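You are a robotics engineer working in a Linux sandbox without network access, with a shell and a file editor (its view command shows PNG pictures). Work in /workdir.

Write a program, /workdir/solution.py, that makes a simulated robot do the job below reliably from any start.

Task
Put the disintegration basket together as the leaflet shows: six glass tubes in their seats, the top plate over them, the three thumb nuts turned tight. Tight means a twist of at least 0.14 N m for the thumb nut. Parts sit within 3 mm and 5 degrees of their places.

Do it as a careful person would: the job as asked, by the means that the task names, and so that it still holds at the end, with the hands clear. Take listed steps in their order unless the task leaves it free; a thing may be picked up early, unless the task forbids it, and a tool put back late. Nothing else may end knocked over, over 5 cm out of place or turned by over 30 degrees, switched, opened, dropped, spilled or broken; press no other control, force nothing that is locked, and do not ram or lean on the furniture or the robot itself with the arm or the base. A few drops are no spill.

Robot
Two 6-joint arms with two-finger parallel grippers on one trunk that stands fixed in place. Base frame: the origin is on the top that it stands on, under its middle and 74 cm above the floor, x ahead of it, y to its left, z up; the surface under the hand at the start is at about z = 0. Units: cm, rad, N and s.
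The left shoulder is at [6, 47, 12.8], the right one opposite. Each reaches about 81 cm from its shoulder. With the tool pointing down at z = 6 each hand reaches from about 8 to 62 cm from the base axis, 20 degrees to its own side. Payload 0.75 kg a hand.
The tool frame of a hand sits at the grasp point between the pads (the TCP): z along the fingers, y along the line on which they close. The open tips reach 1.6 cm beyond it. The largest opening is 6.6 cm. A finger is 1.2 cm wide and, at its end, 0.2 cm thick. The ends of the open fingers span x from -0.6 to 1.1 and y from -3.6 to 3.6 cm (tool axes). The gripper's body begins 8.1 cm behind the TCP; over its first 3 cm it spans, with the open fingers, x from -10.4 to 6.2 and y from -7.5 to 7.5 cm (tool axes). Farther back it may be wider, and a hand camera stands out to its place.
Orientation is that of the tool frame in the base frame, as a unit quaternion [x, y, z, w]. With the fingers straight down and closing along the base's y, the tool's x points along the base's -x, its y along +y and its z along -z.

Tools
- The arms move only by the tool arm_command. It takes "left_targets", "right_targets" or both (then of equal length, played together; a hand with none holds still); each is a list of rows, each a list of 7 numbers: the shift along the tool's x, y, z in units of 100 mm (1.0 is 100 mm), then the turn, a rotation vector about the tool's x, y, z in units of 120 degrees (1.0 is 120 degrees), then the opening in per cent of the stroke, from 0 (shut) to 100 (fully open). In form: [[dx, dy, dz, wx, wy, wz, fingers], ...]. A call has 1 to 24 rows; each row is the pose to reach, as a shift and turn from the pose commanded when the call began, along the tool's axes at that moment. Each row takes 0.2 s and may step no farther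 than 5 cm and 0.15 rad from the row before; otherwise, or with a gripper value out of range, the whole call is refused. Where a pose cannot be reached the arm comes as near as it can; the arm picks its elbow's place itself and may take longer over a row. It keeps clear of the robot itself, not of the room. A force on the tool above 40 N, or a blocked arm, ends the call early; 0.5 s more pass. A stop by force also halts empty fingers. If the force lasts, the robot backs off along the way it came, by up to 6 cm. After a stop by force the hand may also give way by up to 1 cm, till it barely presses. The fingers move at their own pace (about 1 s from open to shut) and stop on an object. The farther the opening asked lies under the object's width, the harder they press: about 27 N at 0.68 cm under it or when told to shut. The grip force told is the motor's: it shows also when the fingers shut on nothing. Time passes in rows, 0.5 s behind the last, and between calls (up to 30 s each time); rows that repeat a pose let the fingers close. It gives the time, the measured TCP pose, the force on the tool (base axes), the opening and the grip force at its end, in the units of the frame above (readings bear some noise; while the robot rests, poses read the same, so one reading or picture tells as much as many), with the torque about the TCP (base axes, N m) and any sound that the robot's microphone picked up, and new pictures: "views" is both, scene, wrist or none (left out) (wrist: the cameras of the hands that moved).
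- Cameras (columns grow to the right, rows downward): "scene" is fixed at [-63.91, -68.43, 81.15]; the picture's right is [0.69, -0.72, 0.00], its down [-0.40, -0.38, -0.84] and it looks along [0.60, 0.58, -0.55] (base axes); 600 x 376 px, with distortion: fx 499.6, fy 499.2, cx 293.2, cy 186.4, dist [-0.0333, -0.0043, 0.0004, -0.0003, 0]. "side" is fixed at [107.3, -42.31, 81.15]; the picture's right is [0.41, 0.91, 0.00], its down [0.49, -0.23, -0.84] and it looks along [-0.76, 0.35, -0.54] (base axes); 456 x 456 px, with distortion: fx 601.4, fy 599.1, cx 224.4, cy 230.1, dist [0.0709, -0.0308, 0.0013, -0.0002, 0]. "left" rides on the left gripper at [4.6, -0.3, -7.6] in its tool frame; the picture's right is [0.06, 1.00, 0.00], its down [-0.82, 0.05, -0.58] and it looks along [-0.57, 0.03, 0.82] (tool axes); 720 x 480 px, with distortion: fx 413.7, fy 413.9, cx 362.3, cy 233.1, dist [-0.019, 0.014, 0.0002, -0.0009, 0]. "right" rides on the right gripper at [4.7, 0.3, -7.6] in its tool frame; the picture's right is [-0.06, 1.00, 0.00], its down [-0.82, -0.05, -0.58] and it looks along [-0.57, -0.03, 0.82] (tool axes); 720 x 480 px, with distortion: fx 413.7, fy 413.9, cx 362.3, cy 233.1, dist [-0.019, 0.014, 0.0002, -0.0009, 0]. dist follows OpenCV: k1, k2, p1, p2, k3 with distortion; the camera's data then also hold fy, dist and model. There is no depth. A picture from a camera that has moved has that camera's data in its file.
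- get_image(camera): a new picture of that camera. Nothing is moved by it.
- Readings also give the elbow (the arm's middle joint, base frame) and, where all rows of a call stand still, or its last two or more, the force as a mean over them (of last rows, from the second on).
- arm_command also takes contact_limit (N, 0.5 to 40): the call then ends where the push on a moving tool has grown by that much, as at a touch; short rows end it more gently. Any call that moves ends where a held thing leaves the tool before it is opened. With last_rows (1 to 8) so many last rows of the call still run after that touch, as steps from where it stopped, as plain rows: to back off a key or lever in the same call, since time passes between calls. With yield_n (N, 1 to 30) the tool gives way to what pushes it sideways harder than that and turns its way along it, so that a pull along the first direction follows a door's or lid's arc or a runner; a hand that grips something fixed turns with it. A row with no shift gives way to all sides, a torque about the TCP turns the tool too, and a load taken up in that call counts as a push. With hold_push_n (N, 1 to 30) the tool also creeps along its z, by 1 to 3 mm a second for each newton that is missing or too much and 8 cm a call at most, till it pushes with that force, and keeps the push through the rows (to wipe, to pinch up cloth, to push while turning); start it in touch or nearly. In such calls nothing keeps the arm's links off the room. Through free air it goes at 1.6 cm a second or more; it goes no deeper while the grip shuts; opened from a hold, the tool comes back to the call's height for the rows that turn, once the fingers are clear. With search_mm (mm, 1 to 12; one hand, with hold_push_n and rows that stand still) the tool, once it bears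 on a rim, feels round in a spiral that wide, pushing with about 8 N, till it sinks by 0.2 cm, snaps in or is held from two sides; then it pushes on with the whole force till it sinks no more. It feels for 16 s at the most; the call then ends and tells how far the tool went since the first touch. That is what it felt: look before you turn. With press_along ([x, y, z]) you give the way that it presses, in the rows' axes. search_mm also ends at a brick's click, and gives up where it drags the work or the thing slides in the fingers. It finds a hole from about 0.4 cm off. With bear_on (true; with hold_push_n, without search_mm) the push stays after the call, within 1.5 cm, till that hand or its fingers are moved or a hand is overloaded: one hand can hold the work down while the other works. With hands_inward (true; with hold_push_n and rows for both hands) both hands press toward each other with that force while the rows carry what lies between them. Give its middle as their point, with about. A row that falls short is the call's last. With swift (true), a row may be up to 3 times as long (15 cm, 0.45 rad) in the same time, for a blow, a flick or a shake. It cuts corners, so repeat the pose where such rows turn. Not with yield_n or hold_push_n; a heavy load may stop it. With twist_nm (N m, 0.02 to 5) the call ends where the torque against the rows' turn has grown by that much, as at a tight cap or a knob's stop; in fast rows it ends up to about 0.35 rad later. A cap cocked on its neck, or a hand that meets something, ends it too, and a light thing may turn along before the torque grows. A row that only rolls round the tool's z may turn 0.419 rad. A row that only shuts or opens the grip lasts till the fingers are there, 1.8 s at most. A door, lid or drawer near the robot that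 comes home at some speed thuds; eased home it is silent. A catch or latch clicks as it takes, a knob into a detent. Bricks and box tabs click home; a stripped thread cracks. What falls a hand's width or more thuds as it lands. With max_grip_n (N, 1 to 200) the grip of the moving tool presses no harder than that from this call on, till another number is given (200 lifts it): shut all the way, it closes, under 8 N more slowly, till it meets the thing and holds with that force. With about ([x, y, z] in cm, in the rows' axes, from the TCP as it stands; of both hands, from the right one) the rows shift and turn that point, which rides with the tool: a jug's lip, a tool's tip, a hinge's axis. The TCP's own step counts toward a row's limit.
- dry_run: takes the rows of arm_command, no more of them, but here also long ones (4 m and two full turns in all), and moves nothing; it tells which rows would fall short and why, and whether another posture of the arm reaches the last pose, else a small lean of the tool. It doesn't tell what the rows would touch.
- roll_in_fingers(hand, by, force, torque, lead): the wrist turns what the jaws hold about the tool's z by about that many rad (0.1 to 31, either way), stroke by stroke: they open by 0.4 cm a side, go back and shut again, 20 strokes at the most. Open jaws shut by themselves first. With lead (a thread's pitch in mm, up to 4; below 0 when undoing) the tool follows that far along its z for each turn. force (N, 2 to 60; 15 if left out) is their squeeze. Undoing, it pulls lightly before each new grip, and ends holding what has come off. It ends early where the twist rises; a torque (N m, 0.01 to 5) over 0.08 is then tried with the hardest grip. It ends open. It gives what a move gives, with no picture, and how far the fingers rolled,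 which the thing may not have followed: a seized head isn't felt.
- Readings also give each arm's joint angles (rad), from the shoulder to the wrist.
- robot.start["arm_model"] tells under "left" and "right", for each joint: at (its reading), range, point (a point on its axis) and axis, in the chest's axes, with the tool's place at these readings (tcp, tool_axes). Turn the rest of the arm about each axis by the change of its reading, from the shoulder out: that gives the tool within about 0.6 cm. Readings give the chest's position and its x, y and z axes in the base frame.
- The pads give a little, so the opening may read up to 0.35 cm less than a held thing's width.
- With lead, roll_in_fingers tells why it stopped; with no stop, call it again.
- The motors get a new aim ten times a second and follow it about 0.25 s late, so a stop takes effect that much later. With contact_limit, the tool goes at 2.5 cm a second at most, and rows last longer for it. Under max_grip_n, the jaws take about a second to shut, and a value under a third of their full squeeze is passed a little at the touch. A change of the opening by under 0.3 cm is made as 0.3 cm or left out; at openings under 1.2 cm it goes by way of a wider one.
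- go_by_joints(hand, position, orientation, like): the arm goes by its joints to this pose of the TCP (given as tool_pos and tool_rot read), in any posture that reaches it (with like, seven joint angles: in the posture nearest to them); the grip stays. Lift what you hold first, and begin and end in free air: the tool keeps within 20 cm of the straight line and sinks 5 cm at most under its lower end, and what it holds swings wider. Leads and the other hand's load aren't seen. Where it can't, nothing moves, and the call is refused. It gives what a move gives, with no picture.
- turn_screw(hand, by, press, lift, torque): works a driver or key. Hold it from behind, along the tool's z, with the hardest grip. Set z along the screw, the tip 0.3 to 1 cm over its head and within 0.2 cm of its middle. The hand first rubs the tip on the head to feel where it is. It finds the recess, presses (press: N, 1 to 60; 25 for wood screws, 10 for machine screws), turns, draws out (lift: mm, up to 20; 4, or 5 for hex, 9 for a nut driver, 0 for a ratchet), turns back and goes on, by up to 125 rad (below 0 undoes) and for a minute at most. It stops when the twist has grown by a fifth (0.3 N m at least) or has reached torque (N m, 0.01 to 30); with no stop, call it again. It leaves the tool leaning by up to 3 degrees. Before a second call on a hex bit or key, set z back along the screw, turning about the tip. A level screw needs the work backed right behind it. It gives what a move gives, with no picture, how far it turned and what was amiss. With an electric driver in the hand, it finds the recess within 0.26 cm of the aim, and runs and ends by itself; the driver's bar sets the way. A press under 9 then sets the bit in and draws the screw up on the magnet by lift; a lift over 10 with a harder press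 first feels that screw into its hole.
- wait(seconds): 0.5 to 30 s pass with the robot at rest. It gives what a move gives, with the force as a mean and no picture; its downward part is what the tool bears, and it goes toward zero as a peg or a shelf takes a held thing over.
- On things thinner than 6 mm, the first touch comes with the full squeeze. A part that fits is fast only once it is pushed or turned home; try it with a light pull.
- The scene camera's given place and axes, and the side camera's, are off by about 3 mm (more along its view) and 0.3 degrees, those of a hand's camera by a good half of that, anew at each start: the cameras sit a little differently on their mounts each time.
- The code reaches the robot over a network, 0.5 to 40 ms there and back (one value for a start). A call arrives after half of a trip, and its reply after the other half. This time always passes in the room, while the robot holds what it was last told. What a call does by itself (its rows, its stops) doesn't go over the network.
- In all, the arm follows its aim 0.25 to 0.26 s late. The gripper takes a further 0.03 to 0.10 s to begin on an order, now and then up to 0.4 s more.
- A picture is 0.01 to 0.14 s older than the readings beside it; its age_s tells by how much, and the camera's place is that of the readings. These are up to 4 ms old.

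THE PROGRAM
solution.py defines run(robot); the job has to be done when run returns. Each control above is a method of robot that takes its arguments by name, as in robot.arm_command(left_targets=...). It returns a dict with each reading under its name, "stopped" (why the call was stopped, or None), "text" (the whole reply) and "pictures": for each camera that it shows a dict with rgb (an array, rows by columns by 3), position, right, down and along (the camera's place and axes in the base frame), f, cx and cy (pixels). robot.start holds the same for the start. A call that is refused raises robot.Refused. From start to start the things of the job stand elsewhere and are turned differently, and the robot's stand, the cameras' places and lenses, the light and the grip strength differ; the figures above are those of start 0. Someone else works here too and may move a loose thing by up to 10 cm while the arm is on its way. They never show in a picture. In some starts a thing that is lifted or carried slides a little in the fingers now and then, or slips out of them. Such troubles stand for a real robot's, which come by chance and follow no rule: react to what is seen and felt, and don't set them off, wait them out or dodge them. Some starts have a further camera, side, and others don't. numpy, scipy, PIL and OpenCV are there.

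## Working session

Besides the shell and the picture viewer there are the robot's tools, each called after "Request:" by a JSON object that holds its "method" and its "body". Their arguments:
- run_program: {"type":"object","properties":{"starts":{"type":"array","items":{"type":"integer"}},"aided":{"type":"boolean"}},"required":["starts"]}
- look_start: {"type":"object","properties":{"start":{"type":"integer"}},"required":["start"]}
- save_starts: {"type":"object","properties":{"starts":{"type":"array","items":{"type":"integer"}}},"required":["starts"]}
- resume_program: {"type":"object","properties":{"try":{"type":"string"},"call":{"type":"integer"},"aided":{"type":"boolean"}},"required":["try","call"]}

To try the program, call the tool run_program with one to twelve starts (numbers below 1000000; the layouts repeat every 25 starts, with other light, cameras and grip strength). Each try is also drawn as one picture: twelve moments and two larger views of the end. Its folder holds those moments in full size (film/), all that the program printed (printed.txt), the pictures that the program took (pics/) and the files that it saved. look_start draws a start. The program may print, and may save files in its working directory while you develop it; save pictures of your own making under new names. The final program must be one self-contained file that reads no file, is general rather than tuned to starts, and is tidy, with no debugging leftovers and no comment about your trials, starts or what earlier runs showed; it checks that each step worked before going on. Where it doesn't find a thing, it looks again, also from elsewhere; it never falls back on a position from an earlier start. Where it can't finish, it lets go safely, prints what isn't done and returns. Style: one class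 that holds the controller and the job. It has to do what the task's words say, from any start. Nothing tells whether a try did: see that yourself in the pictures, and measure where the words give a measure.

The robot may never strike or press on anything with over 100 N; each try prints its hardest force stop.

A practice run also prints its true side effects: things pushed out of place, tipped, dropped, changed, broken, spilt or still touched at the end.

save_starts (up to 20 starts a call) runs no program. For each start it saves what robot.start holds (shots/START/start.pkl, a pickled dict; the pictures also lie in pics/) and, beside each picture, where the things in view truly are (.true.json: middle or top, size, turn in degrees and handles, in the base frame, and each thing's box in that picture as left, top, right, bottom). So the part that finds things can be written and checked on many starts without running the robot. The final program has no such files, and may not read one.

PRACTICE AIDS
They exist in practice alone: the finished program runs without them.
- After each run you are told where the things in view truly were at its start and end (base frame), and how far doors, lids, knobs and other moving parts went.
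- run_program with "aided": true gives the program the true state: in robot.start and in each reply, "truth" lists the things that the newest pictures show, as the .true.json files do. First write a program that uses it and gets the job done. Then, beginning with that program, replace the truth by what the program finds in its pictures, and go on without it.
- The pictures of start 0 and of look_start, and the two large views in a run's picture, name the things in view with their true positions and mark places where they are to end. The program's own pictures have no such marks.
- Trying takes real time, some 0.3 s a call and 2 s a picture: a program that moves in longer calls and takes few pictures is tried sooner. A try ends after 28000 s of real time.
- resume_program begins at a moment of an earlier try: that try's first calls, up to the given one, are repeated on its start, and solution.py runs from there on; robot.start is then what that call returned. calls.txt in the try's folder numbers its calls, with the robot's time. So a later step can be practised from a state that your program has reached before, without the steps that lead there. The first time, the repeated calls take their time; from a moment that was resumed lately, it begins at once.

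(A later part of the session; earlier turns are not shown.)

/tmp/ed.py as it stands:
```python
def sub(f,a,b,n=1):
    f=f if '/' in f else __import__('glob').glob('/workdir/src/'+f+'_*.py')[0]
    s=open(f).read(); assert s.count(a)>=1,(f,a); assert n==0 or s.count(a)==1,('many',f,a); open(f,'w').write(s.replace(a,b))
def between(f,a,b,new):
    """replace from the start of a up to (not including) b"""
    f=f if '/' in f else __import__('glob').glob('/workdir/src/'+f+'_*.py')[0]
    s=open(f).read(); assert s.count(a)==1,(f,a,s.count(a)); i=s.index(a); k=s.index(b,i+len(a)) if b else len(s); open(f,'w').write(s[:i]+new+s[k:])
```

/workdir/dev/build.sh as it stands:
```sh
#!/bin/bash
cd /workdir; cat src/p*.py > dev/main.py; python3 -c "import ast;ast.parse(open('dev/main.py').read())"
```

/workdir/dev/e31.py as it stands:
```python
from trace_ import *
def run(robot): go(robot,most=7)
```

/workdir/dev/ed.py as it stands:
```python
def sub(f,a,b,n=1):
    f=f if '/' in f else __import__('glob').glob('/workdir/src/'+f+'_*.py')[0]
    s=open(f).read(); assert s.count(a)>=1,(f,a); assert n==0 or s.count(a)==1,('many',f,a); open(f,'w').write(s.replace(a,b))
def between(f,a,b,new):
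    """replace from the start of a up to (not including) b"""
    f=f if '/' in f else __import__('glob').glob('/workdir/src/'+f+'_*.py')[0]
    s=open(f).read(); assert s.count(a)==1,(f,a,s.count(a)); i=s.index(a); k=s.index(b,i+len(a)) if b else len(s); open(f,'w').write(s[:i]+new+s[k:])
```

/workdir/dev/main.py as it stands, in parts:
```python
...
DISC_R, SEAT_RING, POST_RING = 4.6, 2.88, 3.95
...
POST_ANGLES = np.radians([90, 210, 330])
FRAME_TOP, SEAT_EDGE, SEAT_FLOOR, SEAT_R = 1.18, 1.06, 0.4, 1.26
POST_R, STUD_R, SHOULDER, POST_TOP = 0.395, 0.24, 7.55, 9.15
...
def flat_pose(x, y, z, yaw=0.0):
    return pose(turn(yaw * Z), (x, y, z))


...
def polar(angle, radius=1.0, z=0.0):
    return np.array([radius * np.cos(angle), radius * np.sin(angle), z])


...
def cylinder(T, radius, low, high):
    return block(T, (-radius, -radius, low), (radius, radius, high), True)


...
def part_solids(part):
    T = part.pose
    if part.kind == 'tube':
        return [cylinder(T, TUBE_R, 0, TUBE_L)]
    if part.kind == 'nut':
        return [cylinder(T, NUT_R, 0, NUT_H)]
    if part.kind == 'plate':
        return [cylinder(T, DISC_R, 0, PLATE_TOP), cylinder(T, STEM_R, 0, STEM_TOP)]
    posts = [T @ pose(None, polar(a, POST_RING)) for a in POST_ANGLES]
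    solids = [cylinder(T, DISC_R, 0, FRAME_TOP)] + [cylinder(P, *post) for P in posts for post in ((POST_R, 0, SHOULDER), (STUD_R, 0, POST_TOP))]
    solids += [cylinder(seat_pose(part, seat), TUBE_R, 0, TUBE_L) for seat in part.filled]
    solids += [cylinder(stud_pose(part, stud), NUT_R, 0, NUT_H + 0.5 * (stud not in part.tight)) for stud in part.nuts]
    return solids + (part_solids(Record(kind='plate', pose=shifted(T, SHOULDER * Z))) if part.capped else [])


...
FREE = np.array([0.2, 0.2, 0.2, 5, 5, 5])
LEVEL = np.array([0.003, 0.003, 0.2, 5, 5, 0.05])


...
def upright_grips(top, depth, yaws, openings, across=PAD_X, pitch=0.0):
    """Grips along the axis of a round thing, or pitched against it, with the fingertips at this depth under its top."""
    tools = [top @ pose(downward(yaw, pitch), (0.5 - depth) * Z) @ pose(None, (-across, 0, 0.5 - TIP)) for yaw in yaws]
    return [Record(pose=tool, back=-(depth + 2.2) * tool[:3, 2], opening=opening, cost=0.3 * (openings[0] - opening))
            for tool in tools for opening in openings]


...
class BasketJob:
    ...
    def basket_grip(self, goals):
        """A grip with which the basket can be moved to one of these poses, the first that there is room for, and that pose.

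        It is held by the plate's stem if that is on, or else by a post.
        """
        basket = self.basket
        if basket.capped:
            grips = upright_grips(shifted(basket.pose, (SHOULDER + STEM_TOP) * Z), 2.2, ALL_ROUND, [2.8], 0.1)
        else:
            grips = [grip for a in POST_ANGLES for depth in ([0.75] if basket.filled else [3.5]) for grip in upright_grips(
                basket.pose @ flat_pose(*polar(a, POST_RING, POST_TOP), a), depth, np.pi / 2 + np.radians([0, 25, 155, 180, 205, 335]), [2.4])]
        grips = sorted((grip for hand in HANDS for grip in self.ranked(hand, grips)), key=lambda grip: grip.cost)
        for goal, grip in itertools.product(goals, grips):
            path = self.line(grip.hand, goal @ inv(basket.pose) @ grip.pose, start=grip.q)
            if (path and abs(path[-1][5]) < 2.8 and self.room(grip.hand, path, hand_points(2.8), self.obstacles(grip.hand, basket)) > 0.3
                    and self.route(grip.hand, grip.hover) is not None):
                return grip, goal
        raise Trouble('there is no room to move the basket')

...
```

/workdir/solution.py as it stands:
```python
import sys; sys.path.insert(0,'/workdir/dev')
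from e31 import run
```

```bash
cd /workdir/dev; python3 - <<'E'
from ed import *
sub('p3',"""LEVEL = np.array([0.003, 0.003, 0.2, 5, 5, 0.05])
""","")
sub('p2',"""    solids = [cylinder(T, DISC_R, 0, FRAME_TOP)] + [cylinder(P, *post) for P in posts for post in ((POST_R, 0, SHOULDER), (STUD_R, 0, POST_TOP))]
""","""    solids = [cylinder(T, DISC_R, 0, FRAME_TOP)]
    solids += [cylinder(P, *post) for P in posts for post in ((POST_R, 0, SHOULDER), (STUD_R, 0, POST_TOP))]
""")
sub('p7',"""            grips = [grip for a in POST_ANGLES for depth in ([0.75] if basket.filled else [3.5]) for grip in upright_grips(
                basket.pose @ flat_pose(*polar(a, POST_RING, POST_TOP), a), depth, np.pi / 2 + np.radians([0, 25, 155, 180, 205, 335]), [2.4])]
""","""            tops = [basket.pose @ flat_pose(*polar(a, POST_RING, POST_TOP), a) for a in POST_ANGLES]
            rolls = np.pi / 2 + np.radians([0, 25, 155, 180, 205, 335])
            grips = [grip for top in tops for grip in upright_grips(top, 0.75 if basket.filled else 3.5, rolls, [2.4])]
""")
E
cd ..; dev/build.sh; grep -n "LEVEL" dev/main.py; awk 'length>140' dev/main.py; head -40 dev/main.py; cat src/p6_seeing.py
```

```text
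"""Assemble a disintegration basket: six glass tubes, the top plate, three thumb nuts.

The arms' readings are off by several degrees, so the program first calibrates each arm on
pictures of the basket frame. Every part is then located with a hand camera by fitting its known
shape to the picture's edges, measured again in the fingers, and checked once it is in place.
Lengths are in cm, angles in rad; poses are 4 x 4 matrices in the base frame.
"""
import itertools
from contextlib import suppress
from types import SimpleNamespace as Record

import cv2
import numpy as np
from numpy.linalg import inv, norm
from scipy.optimize import least_squares
from scipy.spatial.transform import Rotation

HANDS = ('left', 'right')
X, Y, Z = np.eye(3)

# The parts. Frame and top plate share their pattern; z counts from a part's underside.
DISC_R, SEAT_RING, POST_RING = 4.6, 2.88, 3.95
SEAT_ANGLES = np.radians(np.arange(0, 360, 60))
POST_ANGLES = np.radians([90, 210, 330])
FRAME_TOP, SEAT_EDGE, SEAT_FLOOR, SEAT_R = 1.18, 1.06, 0.4, 1.26
POST_R, STUD_R, SHOULDER, POST_TOP = 0.395, 0.24, 7.55, 9.15
PLATE_TOP, HOLE_R, EYE_R, STEM_R, STEM_TOP = 0.6, 1.285, 0.28, 0.595, 4.66
TUBE_R, BORE_R, TUBE_L, TUBE_TOP, TINT_R, BAND = 1.24, 1.05, 7.75, 8.15, 1.1, 0.28
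NUT_R, NUT_H, FACE_R, COLLAR_R, COLLAR_H, THREAD_R, MOUTH_R = 0.98, 1.2, 0.9, 0.6, 0.4, 0.277, 0.33
PLATE_HOLDER, TUBE_HOLDER, BOARD_TOP = (19.0, 12.8), (17.0, 12.0), 0.8
PEGS, PEG_R, PEG_TOP = np.array([(x, y, 0) for x in (-5.8, 0, 5.8) for y in (-2.15, 3.45)]), 0.9, 2.0

# The arms' servos, per joint: half the friction dead band, and the sag per N m of gravity load.
DEAD_BAND = np.array([3.0, 13.0, 4.5, 2.0, 2.5, 2.5]) * 1e-3
SAG = np.array([0.0, 2.7, 2.5, 15.0, 5.0, 0.0]) * 1e-3
JOINTS = [0, 1, 3, 4, 5, 6]
SHOULDER_JOINT = np.arange(6) == 1
TIP, PAD_X, STROKE = 1.6, 0.35, 6.6


    # -------------------------------------------------------------------------------- looking

    def look(self, hand):
        """A new picture of the hand's camera, with the calibrated pose of the camera."""
        arm = self.arms[hand]
        view = make_view(self.robot.get_image(camera=hand)['pictures'][hand])
        q = inverse(arm.chain, view.pose @ inv(arm.given_mount), arm.q)
        if q is not None:
            arm.q = q
        view.hand, view.q, view.opening = hand, arm.q.copy(), arm.opening
        return self.place_view(view)

    def place_view(self, view):
        view.mount = self.mount(view.hand)
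        view.tool = self.tool(view.hand, view.q)
        view.pose = view.tool @ view.mount
        return view

    def viewpoint(self, hand, target, distance, yaw, pitch=0.0, angle=0.42):
        """The tool pose that shows target at this distance, angle away from the tool's z."""
        R = downward(yaw, pitch)
        sight = R @ (-np.sin(angle), 0, np.cos(angle))
        return pose(R, np.asarray(target) - distance * sight - R @ self.mount(hand)[:3, 3])

    def observe(self, hand, target, distance, swing=0.0, pitch=0.0, angle=0.42, opening=STROKE):
        """Take a picture of target from as near to the wished viewpoint as there is room; None if there is none."""
        arm = self.arms[hand]
        opening = None if arm.load else opening
        skin, solids = self.skin(hand, opening), self.obstacles(hand)
        changes = itertools.product((0, 0.5, -0.5, 1.0, -1.0, 1.6, -1.6, 2.4, -2.4), (0, -0.2, 0.2, -0.4, 0.4, -0.65), (0, 3, 7))
        for turned, tipped, farther in sorted(changes, key=lambda c: abs(c[0]) + 2 * abs(c[1]) + 0.25 * c[2]):
            yaw = self.outward(hand, target) + swing + turned
            q = self.solve(hand, self.viewpoint(hand, target, distance + farther, yaw, pitch + tipped, angle), spare=0.15)
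            if q is not None and self.room(hand, [q], skin, solids) > 0.7:
                self.travel(hand, q, opening)
                return self.look(hand)
        return None

    # --------------------------------------------------------------------------- calibration

    def calibrate(self):
        """Calibrate both arms on pictures of the frame, again if it has moved meanwhile."""
        for hand in HANDS:
            self.travel(hand, self.home(hand), STROKE)
        for attempt in range(3):
            sightings = []
            for hand in HANDS:
                sightings += self.sight_frame(hand, sightings, 0.25 * attempt)
                self.park(hand)
            place, misfit = self.adjust_arms(sightings)
            if misfit < 1.3:
                break
        self.basket = Record(kind='basket', pose=place, filled=set(), capped=False, nuts=set(), tight=set())

    def sight_frame(self, hand, earlier, swing):
        """Fitted pictures of the frame from all round."""
        side = np.sign(self.shoulder(hand)[1])
        views, sightings = [], []
        guess = earlier[-1].pose if earlier else None
        for spot in ((20, 0, 1), (20, 8 * side, 1), (20, -8 * side, 1), (12, 0, 1), (28, 0, 1)):
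            view = self.observe(hand, spot if guess is None else guess[:3, 3], 30, swing, 0.1)
            fit = view and find_disc(view, 'frame', (2, -24, 40, 24))
            if fit:
                break
        else:
            raise Trouble('the basket frame was not found')
        guess = fit.pose if guess is None else guess
        for turned, pitch, distance in ((0, 0, 23), (1.2, 0, 22), (0.6, -0.35, 24), (0, 0.3, 21), (-0.6, -0.35, 24),
                                        (-1.3, 0, 22), (0, -0.45, 27), (None, 0, 0)):
            if fit:
                thirds = round(wrap(heading(guess[:3, 0]) - heading(fit.pose[:3, 0])) / (2 * np.pi / 3))
                fit = fit_model([view], fit.pose @ flat_pose(0, 0, 0, thirds * 2 * np.pi / 3), frame_edges, (2, 2))
                spread = inv(fit.information) + np.diag([0.0015] * 3 + [0.03] * 3) ** 2
                sightings.append(Record(hand=hand, q=view.q, pose=fit.pose, seen=inv(view.pose) @ fit.pose,
                                        weight=np.linalg.cholesky(inv(spread)).T))
                views.append(view)
            if turned is not None:
                centre = sightings[-1].pose[:3, 3] * (1, 1, 0) + Z
                view = self.observe(hand, centre, distance, side * turned + swing, pitch, 0.45)
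                fit = view and find_disc(view, 'frame', around(centre, 9))
        self.arms[hand].tip_seen = see_fingertips(views)
        return sightings

    def adjust_arms(self, sightings):
        """Find each arm's joint offsets and camera mount that make all sightings agree; gives the frame's pose."""
        guess = sightings[-1].pose
        spread = np.array([0.04, 0.015, 0.015, 0.06, 0.03, 0.05] + [0.003] * 3 + [0.15] * 3)

        def place(x):
            return flat_pose(guess[0, 3] + x[24], guess[1, 3] + x[25], 0, heading(guess[:3, 0]) + x[26])

        def misfit(x):
            out = []
            for k, (hand, arm) in enumerate(self.arms.items()):
                errors = x[12 * k:12 * k + 12]
                mount = arm.given_mount @ nudge(errors[6:])
                for s in sightings:
                    if s.hand == hand:
                        seen = forward(arm.chain, s.q + errors[:6])[0] @ mount @ s.seen
                        out.append(s.weight @ difference(inv(seen) @ place(x), np.eye(4)))
                out.append(errors / spread)
                if arm.tip_seen is not None:
                    out.append((apply(mount, arm.tip_seen) - (PAD_X, 0, TIP)) / 0.01)
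            return np.concatenate(out)

        scale = np.r_[spread, spread, 1, 1, 0.05]
        x = least_squares(misfit, np.zeros(27), x_scale=scale, max_nfev=5).x
        result = least_squares(misfit, x, x_scale=scale, loss='soft_l1', f_scale=2.0, max_nfev=5)
        for k, arm in enumerate(self.arms.values()):
            arm.offsets, arm.mount_error = result.x[12 * k:12 * k + 6], result.x[12 * k + 6:12 * k + 12]
        return place(result.x), np.sqrt(np.mean(result.fun ** 2))


    # ------------------------------------------------------------------- where the parts are

    def surface(self, point):
        """The spot under the point on the table or on a holder."""
        return np.array([*point[:2], BOARD_TOP * (distances(np.array([(*point[:2], 0.4)]), self.boards)[0] < 0)])

    def stood_up(self, T):
        """The pose set level on its surface if it is nearly so."""
        return pose(align(T[:3, 2], Z) @ T[:3, :3], self.surface(T[:3, 3])) if T[2, 2] > 0.993 else T

    def loose(self, kind):
        return [part for part in self.parts if part.kind == kind]

    def forget(self, part):
        self.parts = [other for other in self.parts if other is not part]

    def survey(self):
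        """Look over the whole table and list the loose parts anew."""
        again, self.surveys = self.surveys > 0, self.surveys + 1
        self.unexplored, self.parts, views = UNEXPLORED, [], []
        for hand in HANDS:
            self.park(hand)
        for hand in HANDS:
            side, off = np.sign(self.shoulder(hand)[1]), self.random.uniform(-2, 2, 3) * (1, 1, 0) * again
            views += [view for x, y, swing in SURVEY if (view := self.observe(hand, off + (x, y * side, 2), 32, swing * side, 0.15))]
            self.park(hand)
        foot = find_leaflet(views)
        self.leaflet = self.leaflet if foot is None else leaflet_solids(foot, LEAFLET_WIDTH + 5)
        self.boards = find_holders(views)
        self.parts = [self.basket]
        if again:
            self.find_basket()
        discs = [cylinder(self.basket.pose, DISC_R, 0, 13)]
        for view in views if not self.basket.capped else ():
            fit = find_disc(view, 'plate', around(on_level(view, view.centre, 1)[0], 13), 0.5)
            if fit and distances(fit.pose[None, :3, 3], discs)[0] > 2:
                self.parts.append(Record(kind='plate', pose=fit.pose))
                discs.append(cylinder(fit.pose, DISC_R, -1, 10))
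                break
        if len(self.basket.filled) < 6:
            self.parts += [Record(kind='tube', pose=self.stood_up(T)) for T in find_tubes(views, TABLE_AREA, self.fixtures(0) + discs)]
        taken = self.fixtures(0) + discs + [solid for tube in self.loose('tube') for solid in part_solids(tube)]
        spots = [(merit - 0.1 * sum(norm(spot[:2] - blank[:2]) < 1.5 for blank in self.blanks), spot)
                 for spot, merit in nut_candidates(views, TABLE_AREA)
                 if distances(np.array([spot + 1.4 * Z]), taken + [peg for peg in self.boards if peg[15]])[0] > 0.8]
        nuts = [Record(kind='nut', pose=pose(None, self.surface(spot)), merit=merit, expected=None)
                for merit, spot in sorted(spots, key=lambda pair: -pair[0])]
        missing = 3 - len(self.basket.nuts)
        self.parts += nuts[:missing]
        self.doubtful, self.unexplored = [nut for nut in nuts[missing:missing + 5] if nut.merit > 0.2], []

    def find_basket(self):
        """Find the basket afresh, and see which of its seats and studs are taken."""
        basket, views = self.basket, []
        centre = basket.pose[:3, 3] + 4 * Z
        hand = self.nearer_hand(centre)
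        for swing in (0, 0.9, -0.9):
            view = self.observe(hand, centre, 30, swing, 0.1)
            for reach, step, yaws in ((2.0, 0.1, range(-30, 31, 5)), (11, 0.2, range(-60, 61, 5))) if view and not views else ():
                fit = locate(view, [basket.pose @ flat_pose(0, 0, 0, yaw) for yaw in np.radians(yaws)], model_of(basket),
                             square_grid(reach, step), SLACK['basket'])
                if fit.score > 0.6:
                    basket.pose, views = fit.pose, [view]
                    break
        if not views:
            raise Trouble('the basket was not found')
        views = [view for swing in (0.5, -0.8) if (view := self.observe(hand, basket.pose[:3, 3] + 6 * Z, 22, swing, 0.2))] or views
        self.relocate(basket, views[-1])
        shows, taken, places = ((nut_on_stud, basket.nuts, {0, 1, 2} - basket.tight) if basket.capped
                                else (tube_in_seat, basket.filled, range(6)))
        for place in places:
            seen = {shows(view, basket, place) for view in views}
            if True in seen:
                taken.add(place)
            elif False in seen:
                taken.discard(place)
        self.park(hand)

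    def relocate(self, part, view, reach=1.2):
        """Measure a part's place afresh; it has to be near where it was. A flat view cannot tell how far off a nut is."""
        load = self.arms[view.hand].load
        yaws = (0, 0.08, -0.08) if part.kind in ('basket', 'plate') else (0,)
        shifts, sight = square_grid(reach, 0.08), unit((view.pose - part.pose)[:3, 3])
        if part.kind == 'nut' and sight[2] < 0.6:
            shifts = shifts @ align(Z, sight).T
        view = beside(view, load) if load else view
        fit = locate(view, [part.pose @ flat_pose(0, 0, 0, yaw) for yaw in yaws], model_of(part), shifts, SLACK[part.kind])
        if fit.score < 0.5 or fit.count < 30:
            raise Trouble(f'the {part.kind} is not where it was')
        part.pose = fit.pose
        if part is self.basket and part.capped:
            T = fit_model([view], fit.pose, model_of(part), (4, 3, 2, 2), (0.02, 0.02, 0.2, 1, 1, 0.2)).pose
            part.pose = flat_pose(*apply(T, TUBE_TOP * Z) - TUBE_TOP * Z, heading(T[:3, 0]))
        return fit

    def see_load(self, view):
        """Measure how the part lies in the fingers; it may have slid along their pads."""
        arm = self.arms[view.hand]
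        load = arm.load
        if abs(arm.opening - load.width) > 0.25:
            raise Trouble(f'the {load.kind} has slipped out')
        slack = {'tube': (0.05, 0.05, 0.001, 0.3, 0.3, 0.1), 'nut': (0.01, 0.01, 0.001, 0.3, 0.3, 0.02), 'plate': FREE}[load.kind]
        across, along = square_grid(0.32, 0.04) @ view.tool[:3, :3].T, square_grid(1.0, 0.08) @ view.tool[:3, [0, 2, 1]].T
        tilts = [0.0] if load.kind == 'nut' else np.arange(-0.3, 0.31, 0.03)
        tilted = [view.tool @ pose(turn(tilt * Y), 1.2 * Z) @ pose(None, -1.2 * Z) @ load.held for tilt in tilts]
        fit = locate(view, [view.tool @ load.held], model_of(load), across, slack)
        for shifts, enough in ((across, 0.8), (along, 0.62)):
            if fit.score < enough:
                slid = locate(view, tilted, model_of(load), shifts, slack)
                fit = slid if slid.score * slid.count > (fit.score + 0.1) * fit.count else fit
        if fit.score < 0.45:
            raise Trouble(f'the {load.kind} is not seen in the fingers')
        load.held = inv(view.tool) @ fit.pose
        return fit
```

```bash
cd /workdir; cp -r src bak/src_ctx13a; cp dev/main.py solution.py; python3 -c "
import solution; print(solution.run)"; rm -rf __pycache__
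```

```text
<function run at 0x7f0bb9640a40>
```

Request:
{"method": "run_program", "body": {"starts": [100,101,102,104,108,110,114,117,122,124], "aided": false}}

```text
start 100: the program ran to its end; ended at 1511 s after 1092 calls; force stops 0; side effects: none; picture: runs/046_start100/film.png
truly, at the start (base frame, cm): basket frame middle [18.9, 6.1, 4.6], turned 51.0 degrees; basket tube middle [10.4, 35.1, 3.9], turned -117.0 degrees; basket tube middle [17.6, 31.0, 4.7], turned 21.0 degrees; basket tube middle [19.8, 24.6, 4.7], turned -4.0 degrees; basket tube middle [23.9, 25.4, 4.7], turned -173.0 degrees; basket tube middle [16.6, 14.1, 1.8], turned 180.0 degrees; basket tube middle [14.8, 23.9, 4.7], turned 28.0 degrees; basket top plate middle [24.5, -13.9, 3.2], turned 163.0 degrees; thumb nut middle [8.4, -31.9, 0.6], turned 158.0 degrees; thumb nut middle [22.5, -31.0, 1.0], turned 174.0 degrees; thumb nut middle [15.5, -21.3, 1.4], turned -13.0 degrees; basket leaflet middle [49.1, -0.2, 13.3], turned -101.0 degrees; basket tube holder middle [20.0, 28.5, 1.0], turned -90.0 degrees; top plate holder middle [20.0, -20.5, 0.4], turned -90.0 degrees
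truly, at the end (base frame, cm): basket frame middle [16.6, 4.9, 4.6], turned -5.0 degrees; basket tube middle [15.0, 2.5, 4.3], turned 111.0 degrees; basket tube middle [18.3, 7.2, 4.3], turned -143.0 degrees; basket tube middle [19.5, 4.6, 4.3], turned -54.0 degrees; basket tube middle [15.4, 7.5, 4.3], turned 75.0 degrees; basket tube middle [17.9, 2.2, 4.3], turned -167.0 degrees; basket tube middle [13.8, 5.2, 4.3], turned 20.0 degrees; basket top plate middle [16.6, 4.9, 9.8], turned 115.0 degrees; thumb nut middle [13.1, 3.2, 8.8], turned 52.0 degrees; thumb nut middle [17.0, 8.8, 8.8], turned 86.0 degrees; thumb nut middle [19.9, 2.6, 8.8], turned -14.0 degrees; basket tube holder middle [20.0, 28.5, 1.0], turned -90.0 degrees; top plate holder middle [20.0, -20.5, 0.4], turned -90.0 degrees
The basket is put together.

start 101: the program ran to its end; ended at 1536 s after 1116 calls; force stops 0; side effects: none; picture: runs/046_start101/film.png
truly, at the start (base frame, cm): basket frame middle [23.5, 9.5, 4.6], turned 28.0 degrees; basket tube middle [12.0, 32.9, 1.7], turned 49.0 degrees; basket tube middle [15.4, 28.8, 4.7], turned 45.0 degrees; basket tube middle [15.9, 14.2, 1.2], turned 1.0 degrees; basket tube middle [31.3, 38.5, 1.2], turned -72.0 degrees; basket tube middle [21.4, 34.1, 4.7], turned -126.0 degrees; basket tube middle [31.2, 31.4, 1.3], turned -87.0 degrees; basket top plate middle [18.1, -11.4, 3.2], turned -55.0 degrees; thumb nut middle [14.2, -31.1, 0.6], turned -164.0 degrees; thumb nut middle [18.2, -26.6, 1.4], turned -82.0 degrees; thumb nut middle [21.2, -22.2, 1.4], turned -82.0 degrees; basket leaflet middle [43.3, -0.3, 13.3], turned -93.0 degrees; basket tube holder middle [20.4, 28.6, 1.0], turned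 -89.0 degrees; top plate holder middle [16.8, -19.3, 0.4], turned -82.0 degrees; label tape roll middle [64.0, 54.0, 1.0], turned -90.0 degrees
truly, at the end (base frame, cm): basket frame middle [18.6, 3.4, 4.6], turned -10.0 degrees; basket tube middle [20.4, 5.6, 4.3], turned 4.0 degrees; basket tube middle [16.7, 1.2, 4.3], turned 55.0 degrees; basket tube middle [21.4, 2.9, 4.3], turned 19.0 degrees; basket tube middle [15.7, 3.9, 4.3], turned -73.0 degrees; basket tube middle [19.5, 0.7, 4.3], turned -98.0 degrees; basket tube middle [17.6, 6.1, 4.3], turned 66.0 degrees; basket top plate middle [18.6, 3.4, 9.8], turned -130.0 degrees; thumb nut middle [21.6, 0.8, 8.8], turned -101.0 degrees; thumb nut middle [19.2, 7.3, 8.8], turned 65.0 degrees; thumb nut middle [14.9, 2.0, 8.8], turned -170.0 degrees; basket tube holder middle [20.4, 28.6, 1.0], turned -89.0 degrees; top plate holder middle [16.8, -19.3, 0.4], turned -82.0 degrees; basket leaflet middle [43.3, -0.3, 13.3], turned -93.0 degrees
Looking again: stopped in row 7 (left hand): the held thing left the tool; the commanded pose is now the measured one
The basket is put together.

start 102: the program ran to its end; ended at 1530 s after 1110 calls; force stops 0; side effects: none; picture: runs/046_start102/film.png
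truly, at the start (base frame, cm): basket frame middle [21.0, 4.1, 4.6], turned 137.0 degrees; basket tube middle [14.5, 35.3, 4.7], turned -123.0 degrees; basket tube middle [18.0, 28.5, 4.7], turned -90.0 degrees; basket tube middle [21.1, 17.9, 3.9], turned -31.0 degrees; basket tube middle [29.7, 40.5, 1.2], turned -44.0 degrees; basket tube middle [31.5, 36.0, 1.2], turned 96.0 degrees; basket tube middle [13.1, 18.3, 3.9], turned 135.0 degrees; basket top plate middle [18.5, -14.2, 3.2], turned 16.0 degrees; thumb nut middle [9.8, -26.4, 0.6], turned -84.0 degrees; thumb nut middle [23.5, -28.8, 1.4], turned -157.0 degrees; thumb nut middle [23.2, -24.3, 1.4], turned -71.0 degrees; basket leaflet middle [46.2, 6.4, 13.3], turned -78.0 degrees; basket tube holder middle [20.0, 28.5, 1.0], turned -90.0 degrees; top plate holder middle [18.3, -22.3, 0.4], turned -71.0 degrees
truly, at the end (base frame, cm): basket frame middle [17.1, 3.2, 4.6], turned 121.0 degrees; basket tube middle [18.5, 5.8, 4.3], turned 91.0 degrees; basket tube middle [18.6, 0.8, 4.3], turned -155.0 degrees; basket tube middle [14.2, 3.2, 4.3], turned -54.0 degrees; basket tube middle [15.6, 5.7, 4.3], turned 142.0 degrees; basket tube middle [15.7, 0.7, 4.3], turned -171.0 degrees; basket tube middle [20.0, 3.3, 4.3], turned 110.0 degrees; basket top plate middle [17.1, 3.2, 9.9], turned 1.0 degrees; thumb nut middle [20.5, 1.3, 8.8], turned -52.0 degrees; thumb nut middle [17.0, 7.2, 8.8], turned 48.0 degrees; thumb nut middle [13.7, 1.2, 8.8], turned 87.0 degrees; basket tube holder middle [20.0, 28.5, 1.0], turned -90.0 degrees; top plate holder middle [18.3, -22.3, 0.4], turned -71.0 degrees; basket leaflet middle [46.2, 6.4, 13.3], turned -78.0 degrees
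Looking again: the nut is not where it was
The basket is put together.

start 104: the program ran to its end; ended at 1327 s after 976 calls; force stops 0; side effects: none; picture: runs/046_start104/film.png
truly, at the start (base frame, cm): basket frame middle [21.5, 2.0, 4.6], turned -98.0 degrees; basket tube middle [3.1, 32.7, 3.9], turned -149.0 degrees; basket tube middle [19.9, 34.4, 3.9], turned 99.0 degrees; basket tube middle [5.3, 12.7, 1.3], turned 104.0 degrees; basket tube middle [14.7, 34.3, 3.9], turned -19.0 degrees; basket tube middle [8.3, 23.1, 4.7], turned 78.0 degrees; basket tube middle [20.9, 9.7, 1.9], turned -135.0 degrees; basket top plate middle [16.1, -18.5, 3.2], turned 36.0 degrees; thumb nut middle [1.6, -34.0, 0.6], turned -168.0 degrees; thumb nut middle [18.3, -32.7, 1.4], turned -85.0 degrees; thumb nut middle [17.0, -28.8, 1.4], turned -121.0 degrees; basket leaflet middle [39.9, -2.4, 13.3], turned -91.0 degrees; basket tube holder middle [14.3, 22.4, 1.0], turned -79.0 degrees; top plate holder middle [17.3, -25.3, 0.4], turned -85.0 degrees
truly, at the end (base frame, cm): basket frame middle [20.3, 3.8, 4.6], turned 107.0 degrees; basket tube middle [18.3, 1.6, 4.3], turned 56.0 degrees; basket tube middle [21.1, 1.0, 4.3], turned -76.0 degrees; basket tube middle [23.1, 3.1, 4.3], turned -64.0 degrees; basket tube middle [22.2, 5.9, 4.3], turned -6.0 degrees; basket tube middle [17.5, 4.4, 4.3], turned 44.0 degrees; basket tube middle [19.4, 6.6, 4.3], turned -156.0 degrees; basket top plate middle [20.3, 3.8, 9.8], turned -133.0 degrees; thumb nut middle [16.5, 2.6, 8.8], turned -20.0 degrees; thumb nut middle [23.2, 1.1, 8.8], turned -70.0 degrees; thumb nut middle [21.2, 7.6, 8.8], turned 33.0 degrees; top plate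 holder middle [17.3, -25.3, 0.4], turned -85.0 degrees; basket tube holder middle [14.3, 22.4, 1.0], turned -79.0 degrees; basket leaflet middle [39.9, -2.4, 13.3], turned -91.0 degrees
Looking again: a pose is out of reach
The basket is put together.

start 108: the program ran to its end; ended at 1462 s after 1052 calls; force stops 0; side effects: none; picture: runs/046_start108/film.png
truly, at the start (base frame, cm): basket frame middle [14.7, 4.3, 4.6], turned -130.0 degrees; basket tube middle [8.6, 27.5, 1.2], turned -88.0 degrees; basket tube middle [19.2, 26.1, 4.7], turned -57.0 degrees; basket tube middle [15.6, 18.0, 4.7], turned -36.0 degrees; basket tube middle [25.3, 34.3, 3.9], turned -87.0 degrees; basket tube middle [23.6, 23.5, 4.7], turned -90.0 degrees; basket tube middle [23.7, 10.1, 1.3], turned 178.0 degrees; basket top plate middle [22.3, -17.7, 3.2], turned -63.0 degrees; thumb nut middle [17.1, -39.4, 0.6], turned -4.0 degrees; thumb nut middle [19.6, -27.5, 1.4], turned -65.0 degrees; thumb nut middle [21.2, -32.3, 1.4], turned 160.0 degrees; basket leaflet middle [47.4, 5.5, 13.3], turned -108.0 degrees; top plate holder middle [20.6, -24.2, 0.4], turned -100.0 degrees; basket tube holder middle [20.0, 23.5, 1.0], turned -90.0 degrees
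truly, at the end (base frame, cm): basket frame middle [16.4, 4.1, 4.6], turned 94.0 degrees; basket tube middle [16.7, 1.2, 4.3], turned 178.0 degrees; basket tube middle [13.9, 5.4, 4.3], turned 74.0 degrees; basket tube middle [16.3, 7.0, 4.3], turned 88.0 degrees; basket tube middle [19.1, 2.8, 4.3], turned 33.0 degrees; basket tube middle [14.1, 2.5, 4.3], turned 160.0 degrees; basket tube middle [18.9, 5.7, 4.3], turned -12.0 degrees; basket top plate middle [16.4, 4.1, 9.8], turned -146.0 degrees; thumb nut middle [18.7, 0.8, 8.8], turned 37.0 degrees; thumb nut middle [12.5, 3.8, 8.8], turned -171.0 degrees; thumb nut middle [18.2, 7.7, 8.8], turned -108.0 degrees; basket tube holder middle [20.0, 23.5, 1.0], turned -90.0 degrees; top plate holder middle [20.6, -24.2, 0.4], turned -100.0 degrees; basket leaflet middle [47.4, 5.5, 13.3], turned -108.0 degrees
Looking again: the tube is not where it was
The basket is put together.

start 110: the program ran to its end; ended at 1852 s after 1263 calls; force stops 0; side effects: none; picture: runs/046_start110/film.png
truly, at the start (base frame, cm): basket frame middle [24.9, -6.5, 4.6], turned -12.0 degrees; basket tube middle [8.1, 31.9, 3.9], turned -178.0 degrees; basket tube middle [15.7, 8.1, 3.9], turned 142.0 degrees; basket tube middle [28.9, 32.1, 1.3], turned -9.0 degrees; basket tube middle [23.6, 25.1, 4.7], turned -93.0 degrees; basket tube middle [21.9, 17.3, 4.7], turned -85.0 degrees; basket tube middle [25.2, 8.3, 3.9], turned -36.0 degrees; basket top plate middle [24.5, -19.4, 3.1], turned -103.0 degrees; thumb nut middle [18.4, -37.7, 1.0], turned -154.0 degrees; thumb nut middle [18.7, -41.2, 0.6], turned -6.0 degrees; thumb nut middle [35.3, -36.0, 0.6], turned -137.0 degrees; basket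 leaflet middle [44.0, -10.9, 13.3], turned -95.0 degrees; top plate holder middle [19.4, -25.7, 0.4], turned -68.0 degrees; basket tube holder middle [19.7, 19.5, 1.0], turned -93.0 degrees
truly, at the end (base frame, cm): basket frame middle [18.2, -1.5, 4.6], turned 36.0 degrees; basket tube middle [17.9, 1.4, 4.3], turned 86.0 degrees; basket tube middle [18.6, -4.4, 4.3], turned 68.0 degrees; basket tube middle [15.6, -0.3, 4.3], turned -153.0 degrees; basket tube middle [20.9, -2.6, 4.3], turned -150.0 degrees; basket tube middle [15.9, -3.2, 4.3], turned 24.0 degrees; basket tube middle [20.6, 0.2, 4.3], turned 6.0 degrees; basket top plate middle [18.2, -1.5, 9.8], turned -84.0 degrees; thumb nut middle [22.2, -1.0, 8.8], turned 144.0 degrees; thumb nut middle [16.7, -5.1, 8.8], turned -15.0 degrees; thumb nut middle [15.9, 1.7, 8.8], turned -143.0 degrees; top plate holder middle [19.4, -25.7, 0.4], turned -68.0 degrees; basket tube holder middle [19.7, 19.5, 1.0], turned -93.0 degrees; basket leaflet middle [44.0, -10.9, 13.3], turned -95.0 degrees
Looking again: the tube is not where it was
Looking again: there is no room to grip a nut
Looking again: the nut is not where it was
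The basket is put together.

start 114: the program ran to its end; ended at 1462 s after 1031 calls; force stops 0; side effects: none; picture: runs/046_start114/film.png
truly, at the start (base frame, cm): basket frame middle [20.9, 5.5, 4.6], turned -111.0 degrees; basket tube middle [7.5, 34.1, 3.9], turned 92.0 degrees; basket tube middle [18.2, 14.3, 1.2], turned 178.0 degrees; basket tube middle [20.0, 34.1, 4.7], turned 167.0 degrees; basket tube middle [24.7, 17.9, 3.9], turned -134.0 degrees; basket tube middle [23.6, 28.5, 4.7], turned -90.0 degrees; basket tube middle [20.8, 39.3, 3.9], turned -87.0 degrees; basket top plate middle [21.6, -10.4, 3.2], turned -56.0 degrees; thumb nut middle [16.6, -31.5, 0.6], turned -98.0 degrees; thumb nut middle [19.6, -29.6, 0.6], turned -46.0 degrees; thumb nut middle [24.7, -26.7, 1.4], turned 110.0 degrees; basket tube holder middle [20.0, 28.5, 1.0], turned -90.0 degrees; basket leaflet middle [46.2, 9.8, 13.3], turned -79.0 degrees; top plate holder middle [21.7, -18.0, 0.4], turned -102.0 degrees
truly, at the end (base frame, cm): basket frame middle [16.3, 4.4, 4.6], turned -111.0 degrees; basket tube middle [14.5, 6.6, 4.3], turned 39.0 degrees; basket tube middle [19.2, 4.9, 4.3], turned -93.0 degrees; basket tube middle [13.5, 3.9, 4.3], turned 137.0 degrees; basket tube middle [15.3, 1.7, 4.3], turned 128.0 degrees; basket tube middle [18.2, 2.2, 4.3], turned 180.0 degrees; basket tube middle [17.3, 7.1, 4.3], turned -83.0 degrees; basket top plate middle [16.3, 4.4, 9.8], turned 9.0 degrees; thumb nut middle [15.7, 8.3, 8.8], turned 39.0 degrees; thumb nut middle [20.0, 3.0, 8.8], turned -37.0 degrees; thumb nut middle [13.3, 1.9, 8.8], turned 64.0 degrees; basket tube holder middle [20.0, 28.5, 1.0], turned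 -90.0 degrees; top plate holder middle [21.7, -18.0, 0.4], turned -102.0 degrees; basket leaflet middle [46.2, 9.8, 13.3], turned -79.0 degrees
The basket is put together.

start 117: the program ran to its end; ended at 1549 s after 1141 calls; force stops 0; side effects: none; picture: runs/046_start117/film.png
truly, at the start (base frame, cm): basket frame middle [14.9, 1.4, 4.6], turned -151.0 degrees; basket tube middle [18.0, 29.3, 4.7], turned -90.0 degrees; basket tube middle [29.4, 18.3, 2.7], turned -39.0 degrees; basket tube middle [24.6, 12.6, 3.9], turned 120.0 degrees; basket tube middle [24.8, 25.5, 4.7], turned -10.0 degrees; basket tube middle [8.3, 20.6, 1.2], turned 88.0 degrees; basket tube middle [19.2, 34.1, 3.9], turned -119.0 degrees; basket top plate middle [21.6, -24.8, 3.2], turned -97.0 degrees; thumb nut middle [7.5, -31.0, 0.6], turned 78.0 degrees; thumb nut middle [20.2, -36.2, 1.4], turned -97.0 degrees; thumb nut middle [25.6, -33.9, 1.4], turned -82.0 degrees; basket leaflet middle [40.9, 9.3, 13.3], turned -94.0 degrees; basket tube holder middle [20.0, 23.5, 1.0], turned -90.0 degrees; top plate holder middle [20.7, -28.8, 0.4], turned -97.0 degrees
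truly, at the end (base frame, cm): basket frame middle [10.3, 7.6, 4.6], turned 100.0 degrees; basket tube middle [7.6, 8.5, 4.3], turned -158.0 degrees; basket tube middle [10.8, 4.7, 4.3], turned 178.0 degrees; basket tube middle [8.1, 5.7, 4.3], turned 88.0 degrees; basket tube middle [9.8, 10.4, 4.3], turned 157.0 degrees; basket tube middle [12.5, 9.5, 4.3], turned -37.0 degrees; basket tube middle [13.0, 6.6, 4.3], turned 171.0 degrees; basket top plate middle [10.3, 7.6, 9.9], turned -140.0 degrees; thumb nut middle [12.8, 4.6, 8.8], turned 70.0 degrees; thumb nut middle [11.6, 11.3, 8.8], turned 11.0 degrees; thumb nut middle [6.4, 6.9, 8.8], turned -137.0 degrees; top plate holder middle [20.7, -28.8, 0.4], turned -97.0 degrees; basket tube holder middle [20.0, 23.5, 1.0], turned -90.0 degrees; basket leaflet middle [40.9, 9.3, 13.3], turned -94.0 degrees
Looking again: a nut is not seen on its stud
The basket is put together.

start 122: the program ran to its end; ended at 1866 s after 1335 calls; force stops 0; side effects: none; picture: runs/046_start122/film.png
truly, at the start (base frame, cm): basket frame middle [14.4, 8.4, 4.6], turned -113.0 degrees; basket tube middle [9.5, 32.3, 3.9], turned -92.0 degrees; basket tube middle [18.5, 30.6, 4.7], turned -171.0 degrees; basket tube middle [14.6, 17.6, 3.9], turned 169.0 degrees; basket tube middle [23.6, 34.3, 4.7], turned -90.0 degrees; basket tube middle [8.8, 27.4, 1.2], turned -88.0 degrees; basket tube middle [31.4, 27.1, 1.2], turned 91.0 degrees; basket top plate middle [12.6, -16.4, 3.0], turned -147.0 degrees; thumb nut middle [6.5, -29.5, 0.6], turned -106.0 degrees; thumb nut middle [24.4, -18.5, 1.4], turned -140.0 degrees; thumb nut middle [24.0, -24.0, 1.4], turned -90.0 degrees; basket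 leaflet middle [46.4, -6.6, 13.3], turned -92.0 degrees; top plate holder middle [20.0, -20.5, 0.4], turned -90.0 degrees; label tape roll middle [64.0, 54.0, 1.0], turned -90.0 degrees; basket tube holder middle [20.0, 28.5, 1.0], turned -90.0 degrees
truly, at the end (base frame, cm): basket frame middle [15.6, 5.2, 4.6], turned -131.0 degrees; basket tube middle [14.6, 8.0, 4.3], turned -49.0 degrees; basket tube middle [18.4, 4.7, 4.3], turned -97.0 degrees; basket tube middle [16.5, 2.5, 4.3], turned -127.0 degrees; basket tube middle [13.7, 3.1, 4.3], turned -113.0 degrees; basket tube middle [12.7, 5.8, 4.3], turned -107.0 degrees; basket tube middle [17.5, 7.4, 4.3], turned 123.0 degrees; basket top plate middle [15.6, 5.2, 9.8], turned -131.0 degrees; thumb nut middle [18.6, 2.6, 8.8], turned -116.0 degrees; thumb nut middle [16.4, 9.1, 8.8], turned 15.0 degrees; thumb nut middle [11.9, 3.9, 8.8], turned -167.0 degrees; basket tube holder middle [20.0, 28.5, 1.0], turned -90.0 degrees; top plate holder middle [20.0, -20.5, 0.4], turned -90.0 degrees; basket leaflet middle [46.4, -6.6, 13.3], turned -92.0 degrees
Looking again: stopped in row 6 (left hand): the held thing left the tool; the commanded pose is now the measured one
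Looking again: stopped in row 8 (left hand): the held thing left the tool; the commanded pose is now the measured one
Looking again: the tube is not where it was
Looking again: a nut does not sit on its stud
The basket is put together.

start 124: the program ran to its end; ended at 1778 s after 1259 calls; force stops 0; side effects: none; picture: runs/046_start124/film.png
truly, at the start (base frame, cm): basket frame middle [16.3, 2.7, 4.6], turned -47.0 degrees; basket tube middle [-0.6, 33.8, 3.9], turned 40.0 degrees; basket tube middle [17.4, 33.6, 3.9], turned 164.0 degrees; basket tube middle [17.1, 10.3, 1.9], turned -2.0 degrees; basket tube middle [21.6, 33.5, 3.9], turned -179.0 degrees; basket tube middle [20.2, 21.4, 4.7], turned 54.0 degrees; basket tube middle [22.7, 9.5, 1.2], turned -157.0 degrees; basket top plate middle [16.2, -15.8, 2.9], turned -126.0 degrees; thumb nut middle [4.0, -30.2, 0.6], turned 140.0 degrees; thumb nut middle [20.9, -25.6, 1.4], turned -31.0 degrees; thumb nut middle [21.3, -32.4, 1.4], turned 73.0 degrees; basket leaflet middle [43.7, -4.9, 13.3], turned -99.0 degrees; basket tube holder middle [15.0, 23.5, 1.0], turned -90.0 degrees; top plate holder middle [15.9, -27.0, 0.4], turned -92.0 degrees
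truly, at the end (base frame, cm): basket frame middle [14.0, 3.7, 4.6], turned -123.0 degrees; basket tube middle [15.6, 6.1, 4.3], turned 105.0 degrees; basket tube middle [11.1, 3.9, 4.3], turned 61.0 degrees; basket tube middle [12.4, 1.3, 4.3], turned 46.0 degrees; basket tube middle [12.7, 6.3, 4.3], turned -37.0 degrees; basket tube middle [15.3, 1.2, 4.3], turned 69.0 degrees; basket tube middle [16.9, 3.6, 4.3], turned 36.0 degrees; basket top plate middle [14.0, 3.7, 9.8], turned 117.0 degrees; thumb nut middle [14.2, 7.7, 8.8], turned -92.0 degrees; thumb nut middle [17.3, 1.6, 8.8], turned -5.0 degrees; thumb nut middle [10.5, 2.0, 8.8], turned 0.0 degrees; top plate holder middle [15.9, -27.0, 0.4], turned -92.0 degrees; basket tube holder middle [15.0, 23.5, 1.0], turned -90.0 degrees; basket leaflet middle [43.7, -4.9, 13.3], turned -99.0 degrees
Looking again: the tube does not go into its place
Looking again: the basket is not where it was
Looking again: the nut is not where it was
The basket is put together.
```

```bash
cd /workdir; cmp solution.py runs/046_start100/solution.py && echo same; ls runs/046_start100 runs/046_start100/film; cat runs/046_start100/printed.txt; tail -5 runs/046_start100/calls.txt; grep -c . runs/046_start*/calls.txt; grep -h -i "torque\|stop" runs/046_start100/calls.txt | head
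```

```text
same
runs/046_start100:
calls.txt
film
film.png
pics
printed.txt
solution.py

runs/046_start100/film:
00_0s.png
01_52s.png
02_86s.png
03_157s.png
04_248s.png
05_342s.png
06_527s.png
07_687s.png
08_852s.png
09_1060s.png
10_1243s.png
11_1511s.png
The basket is put together.
1088 1504.4 s arm_command
1089 1504.4 s get_image
1090 1507.4 s arm_command
1091 1507.4 s get_image
1092 1510.7 s arm_command
runs/046_start100/calls.txt:1092
runs/046_start101/calls.txt:1116
runs/046_start102/calls.txt:1110
runs/046_start104/calls.txt:976
runs/046_start108/calls.txt:1052
runs/046_start110/calls.txt:1263
runs/046_start114/calls.txt:1031
runs/046_start117/calls.txt:1141
runs/046_start122/calls.txt:1335
runs/046_start124/calls.txt:1259
```

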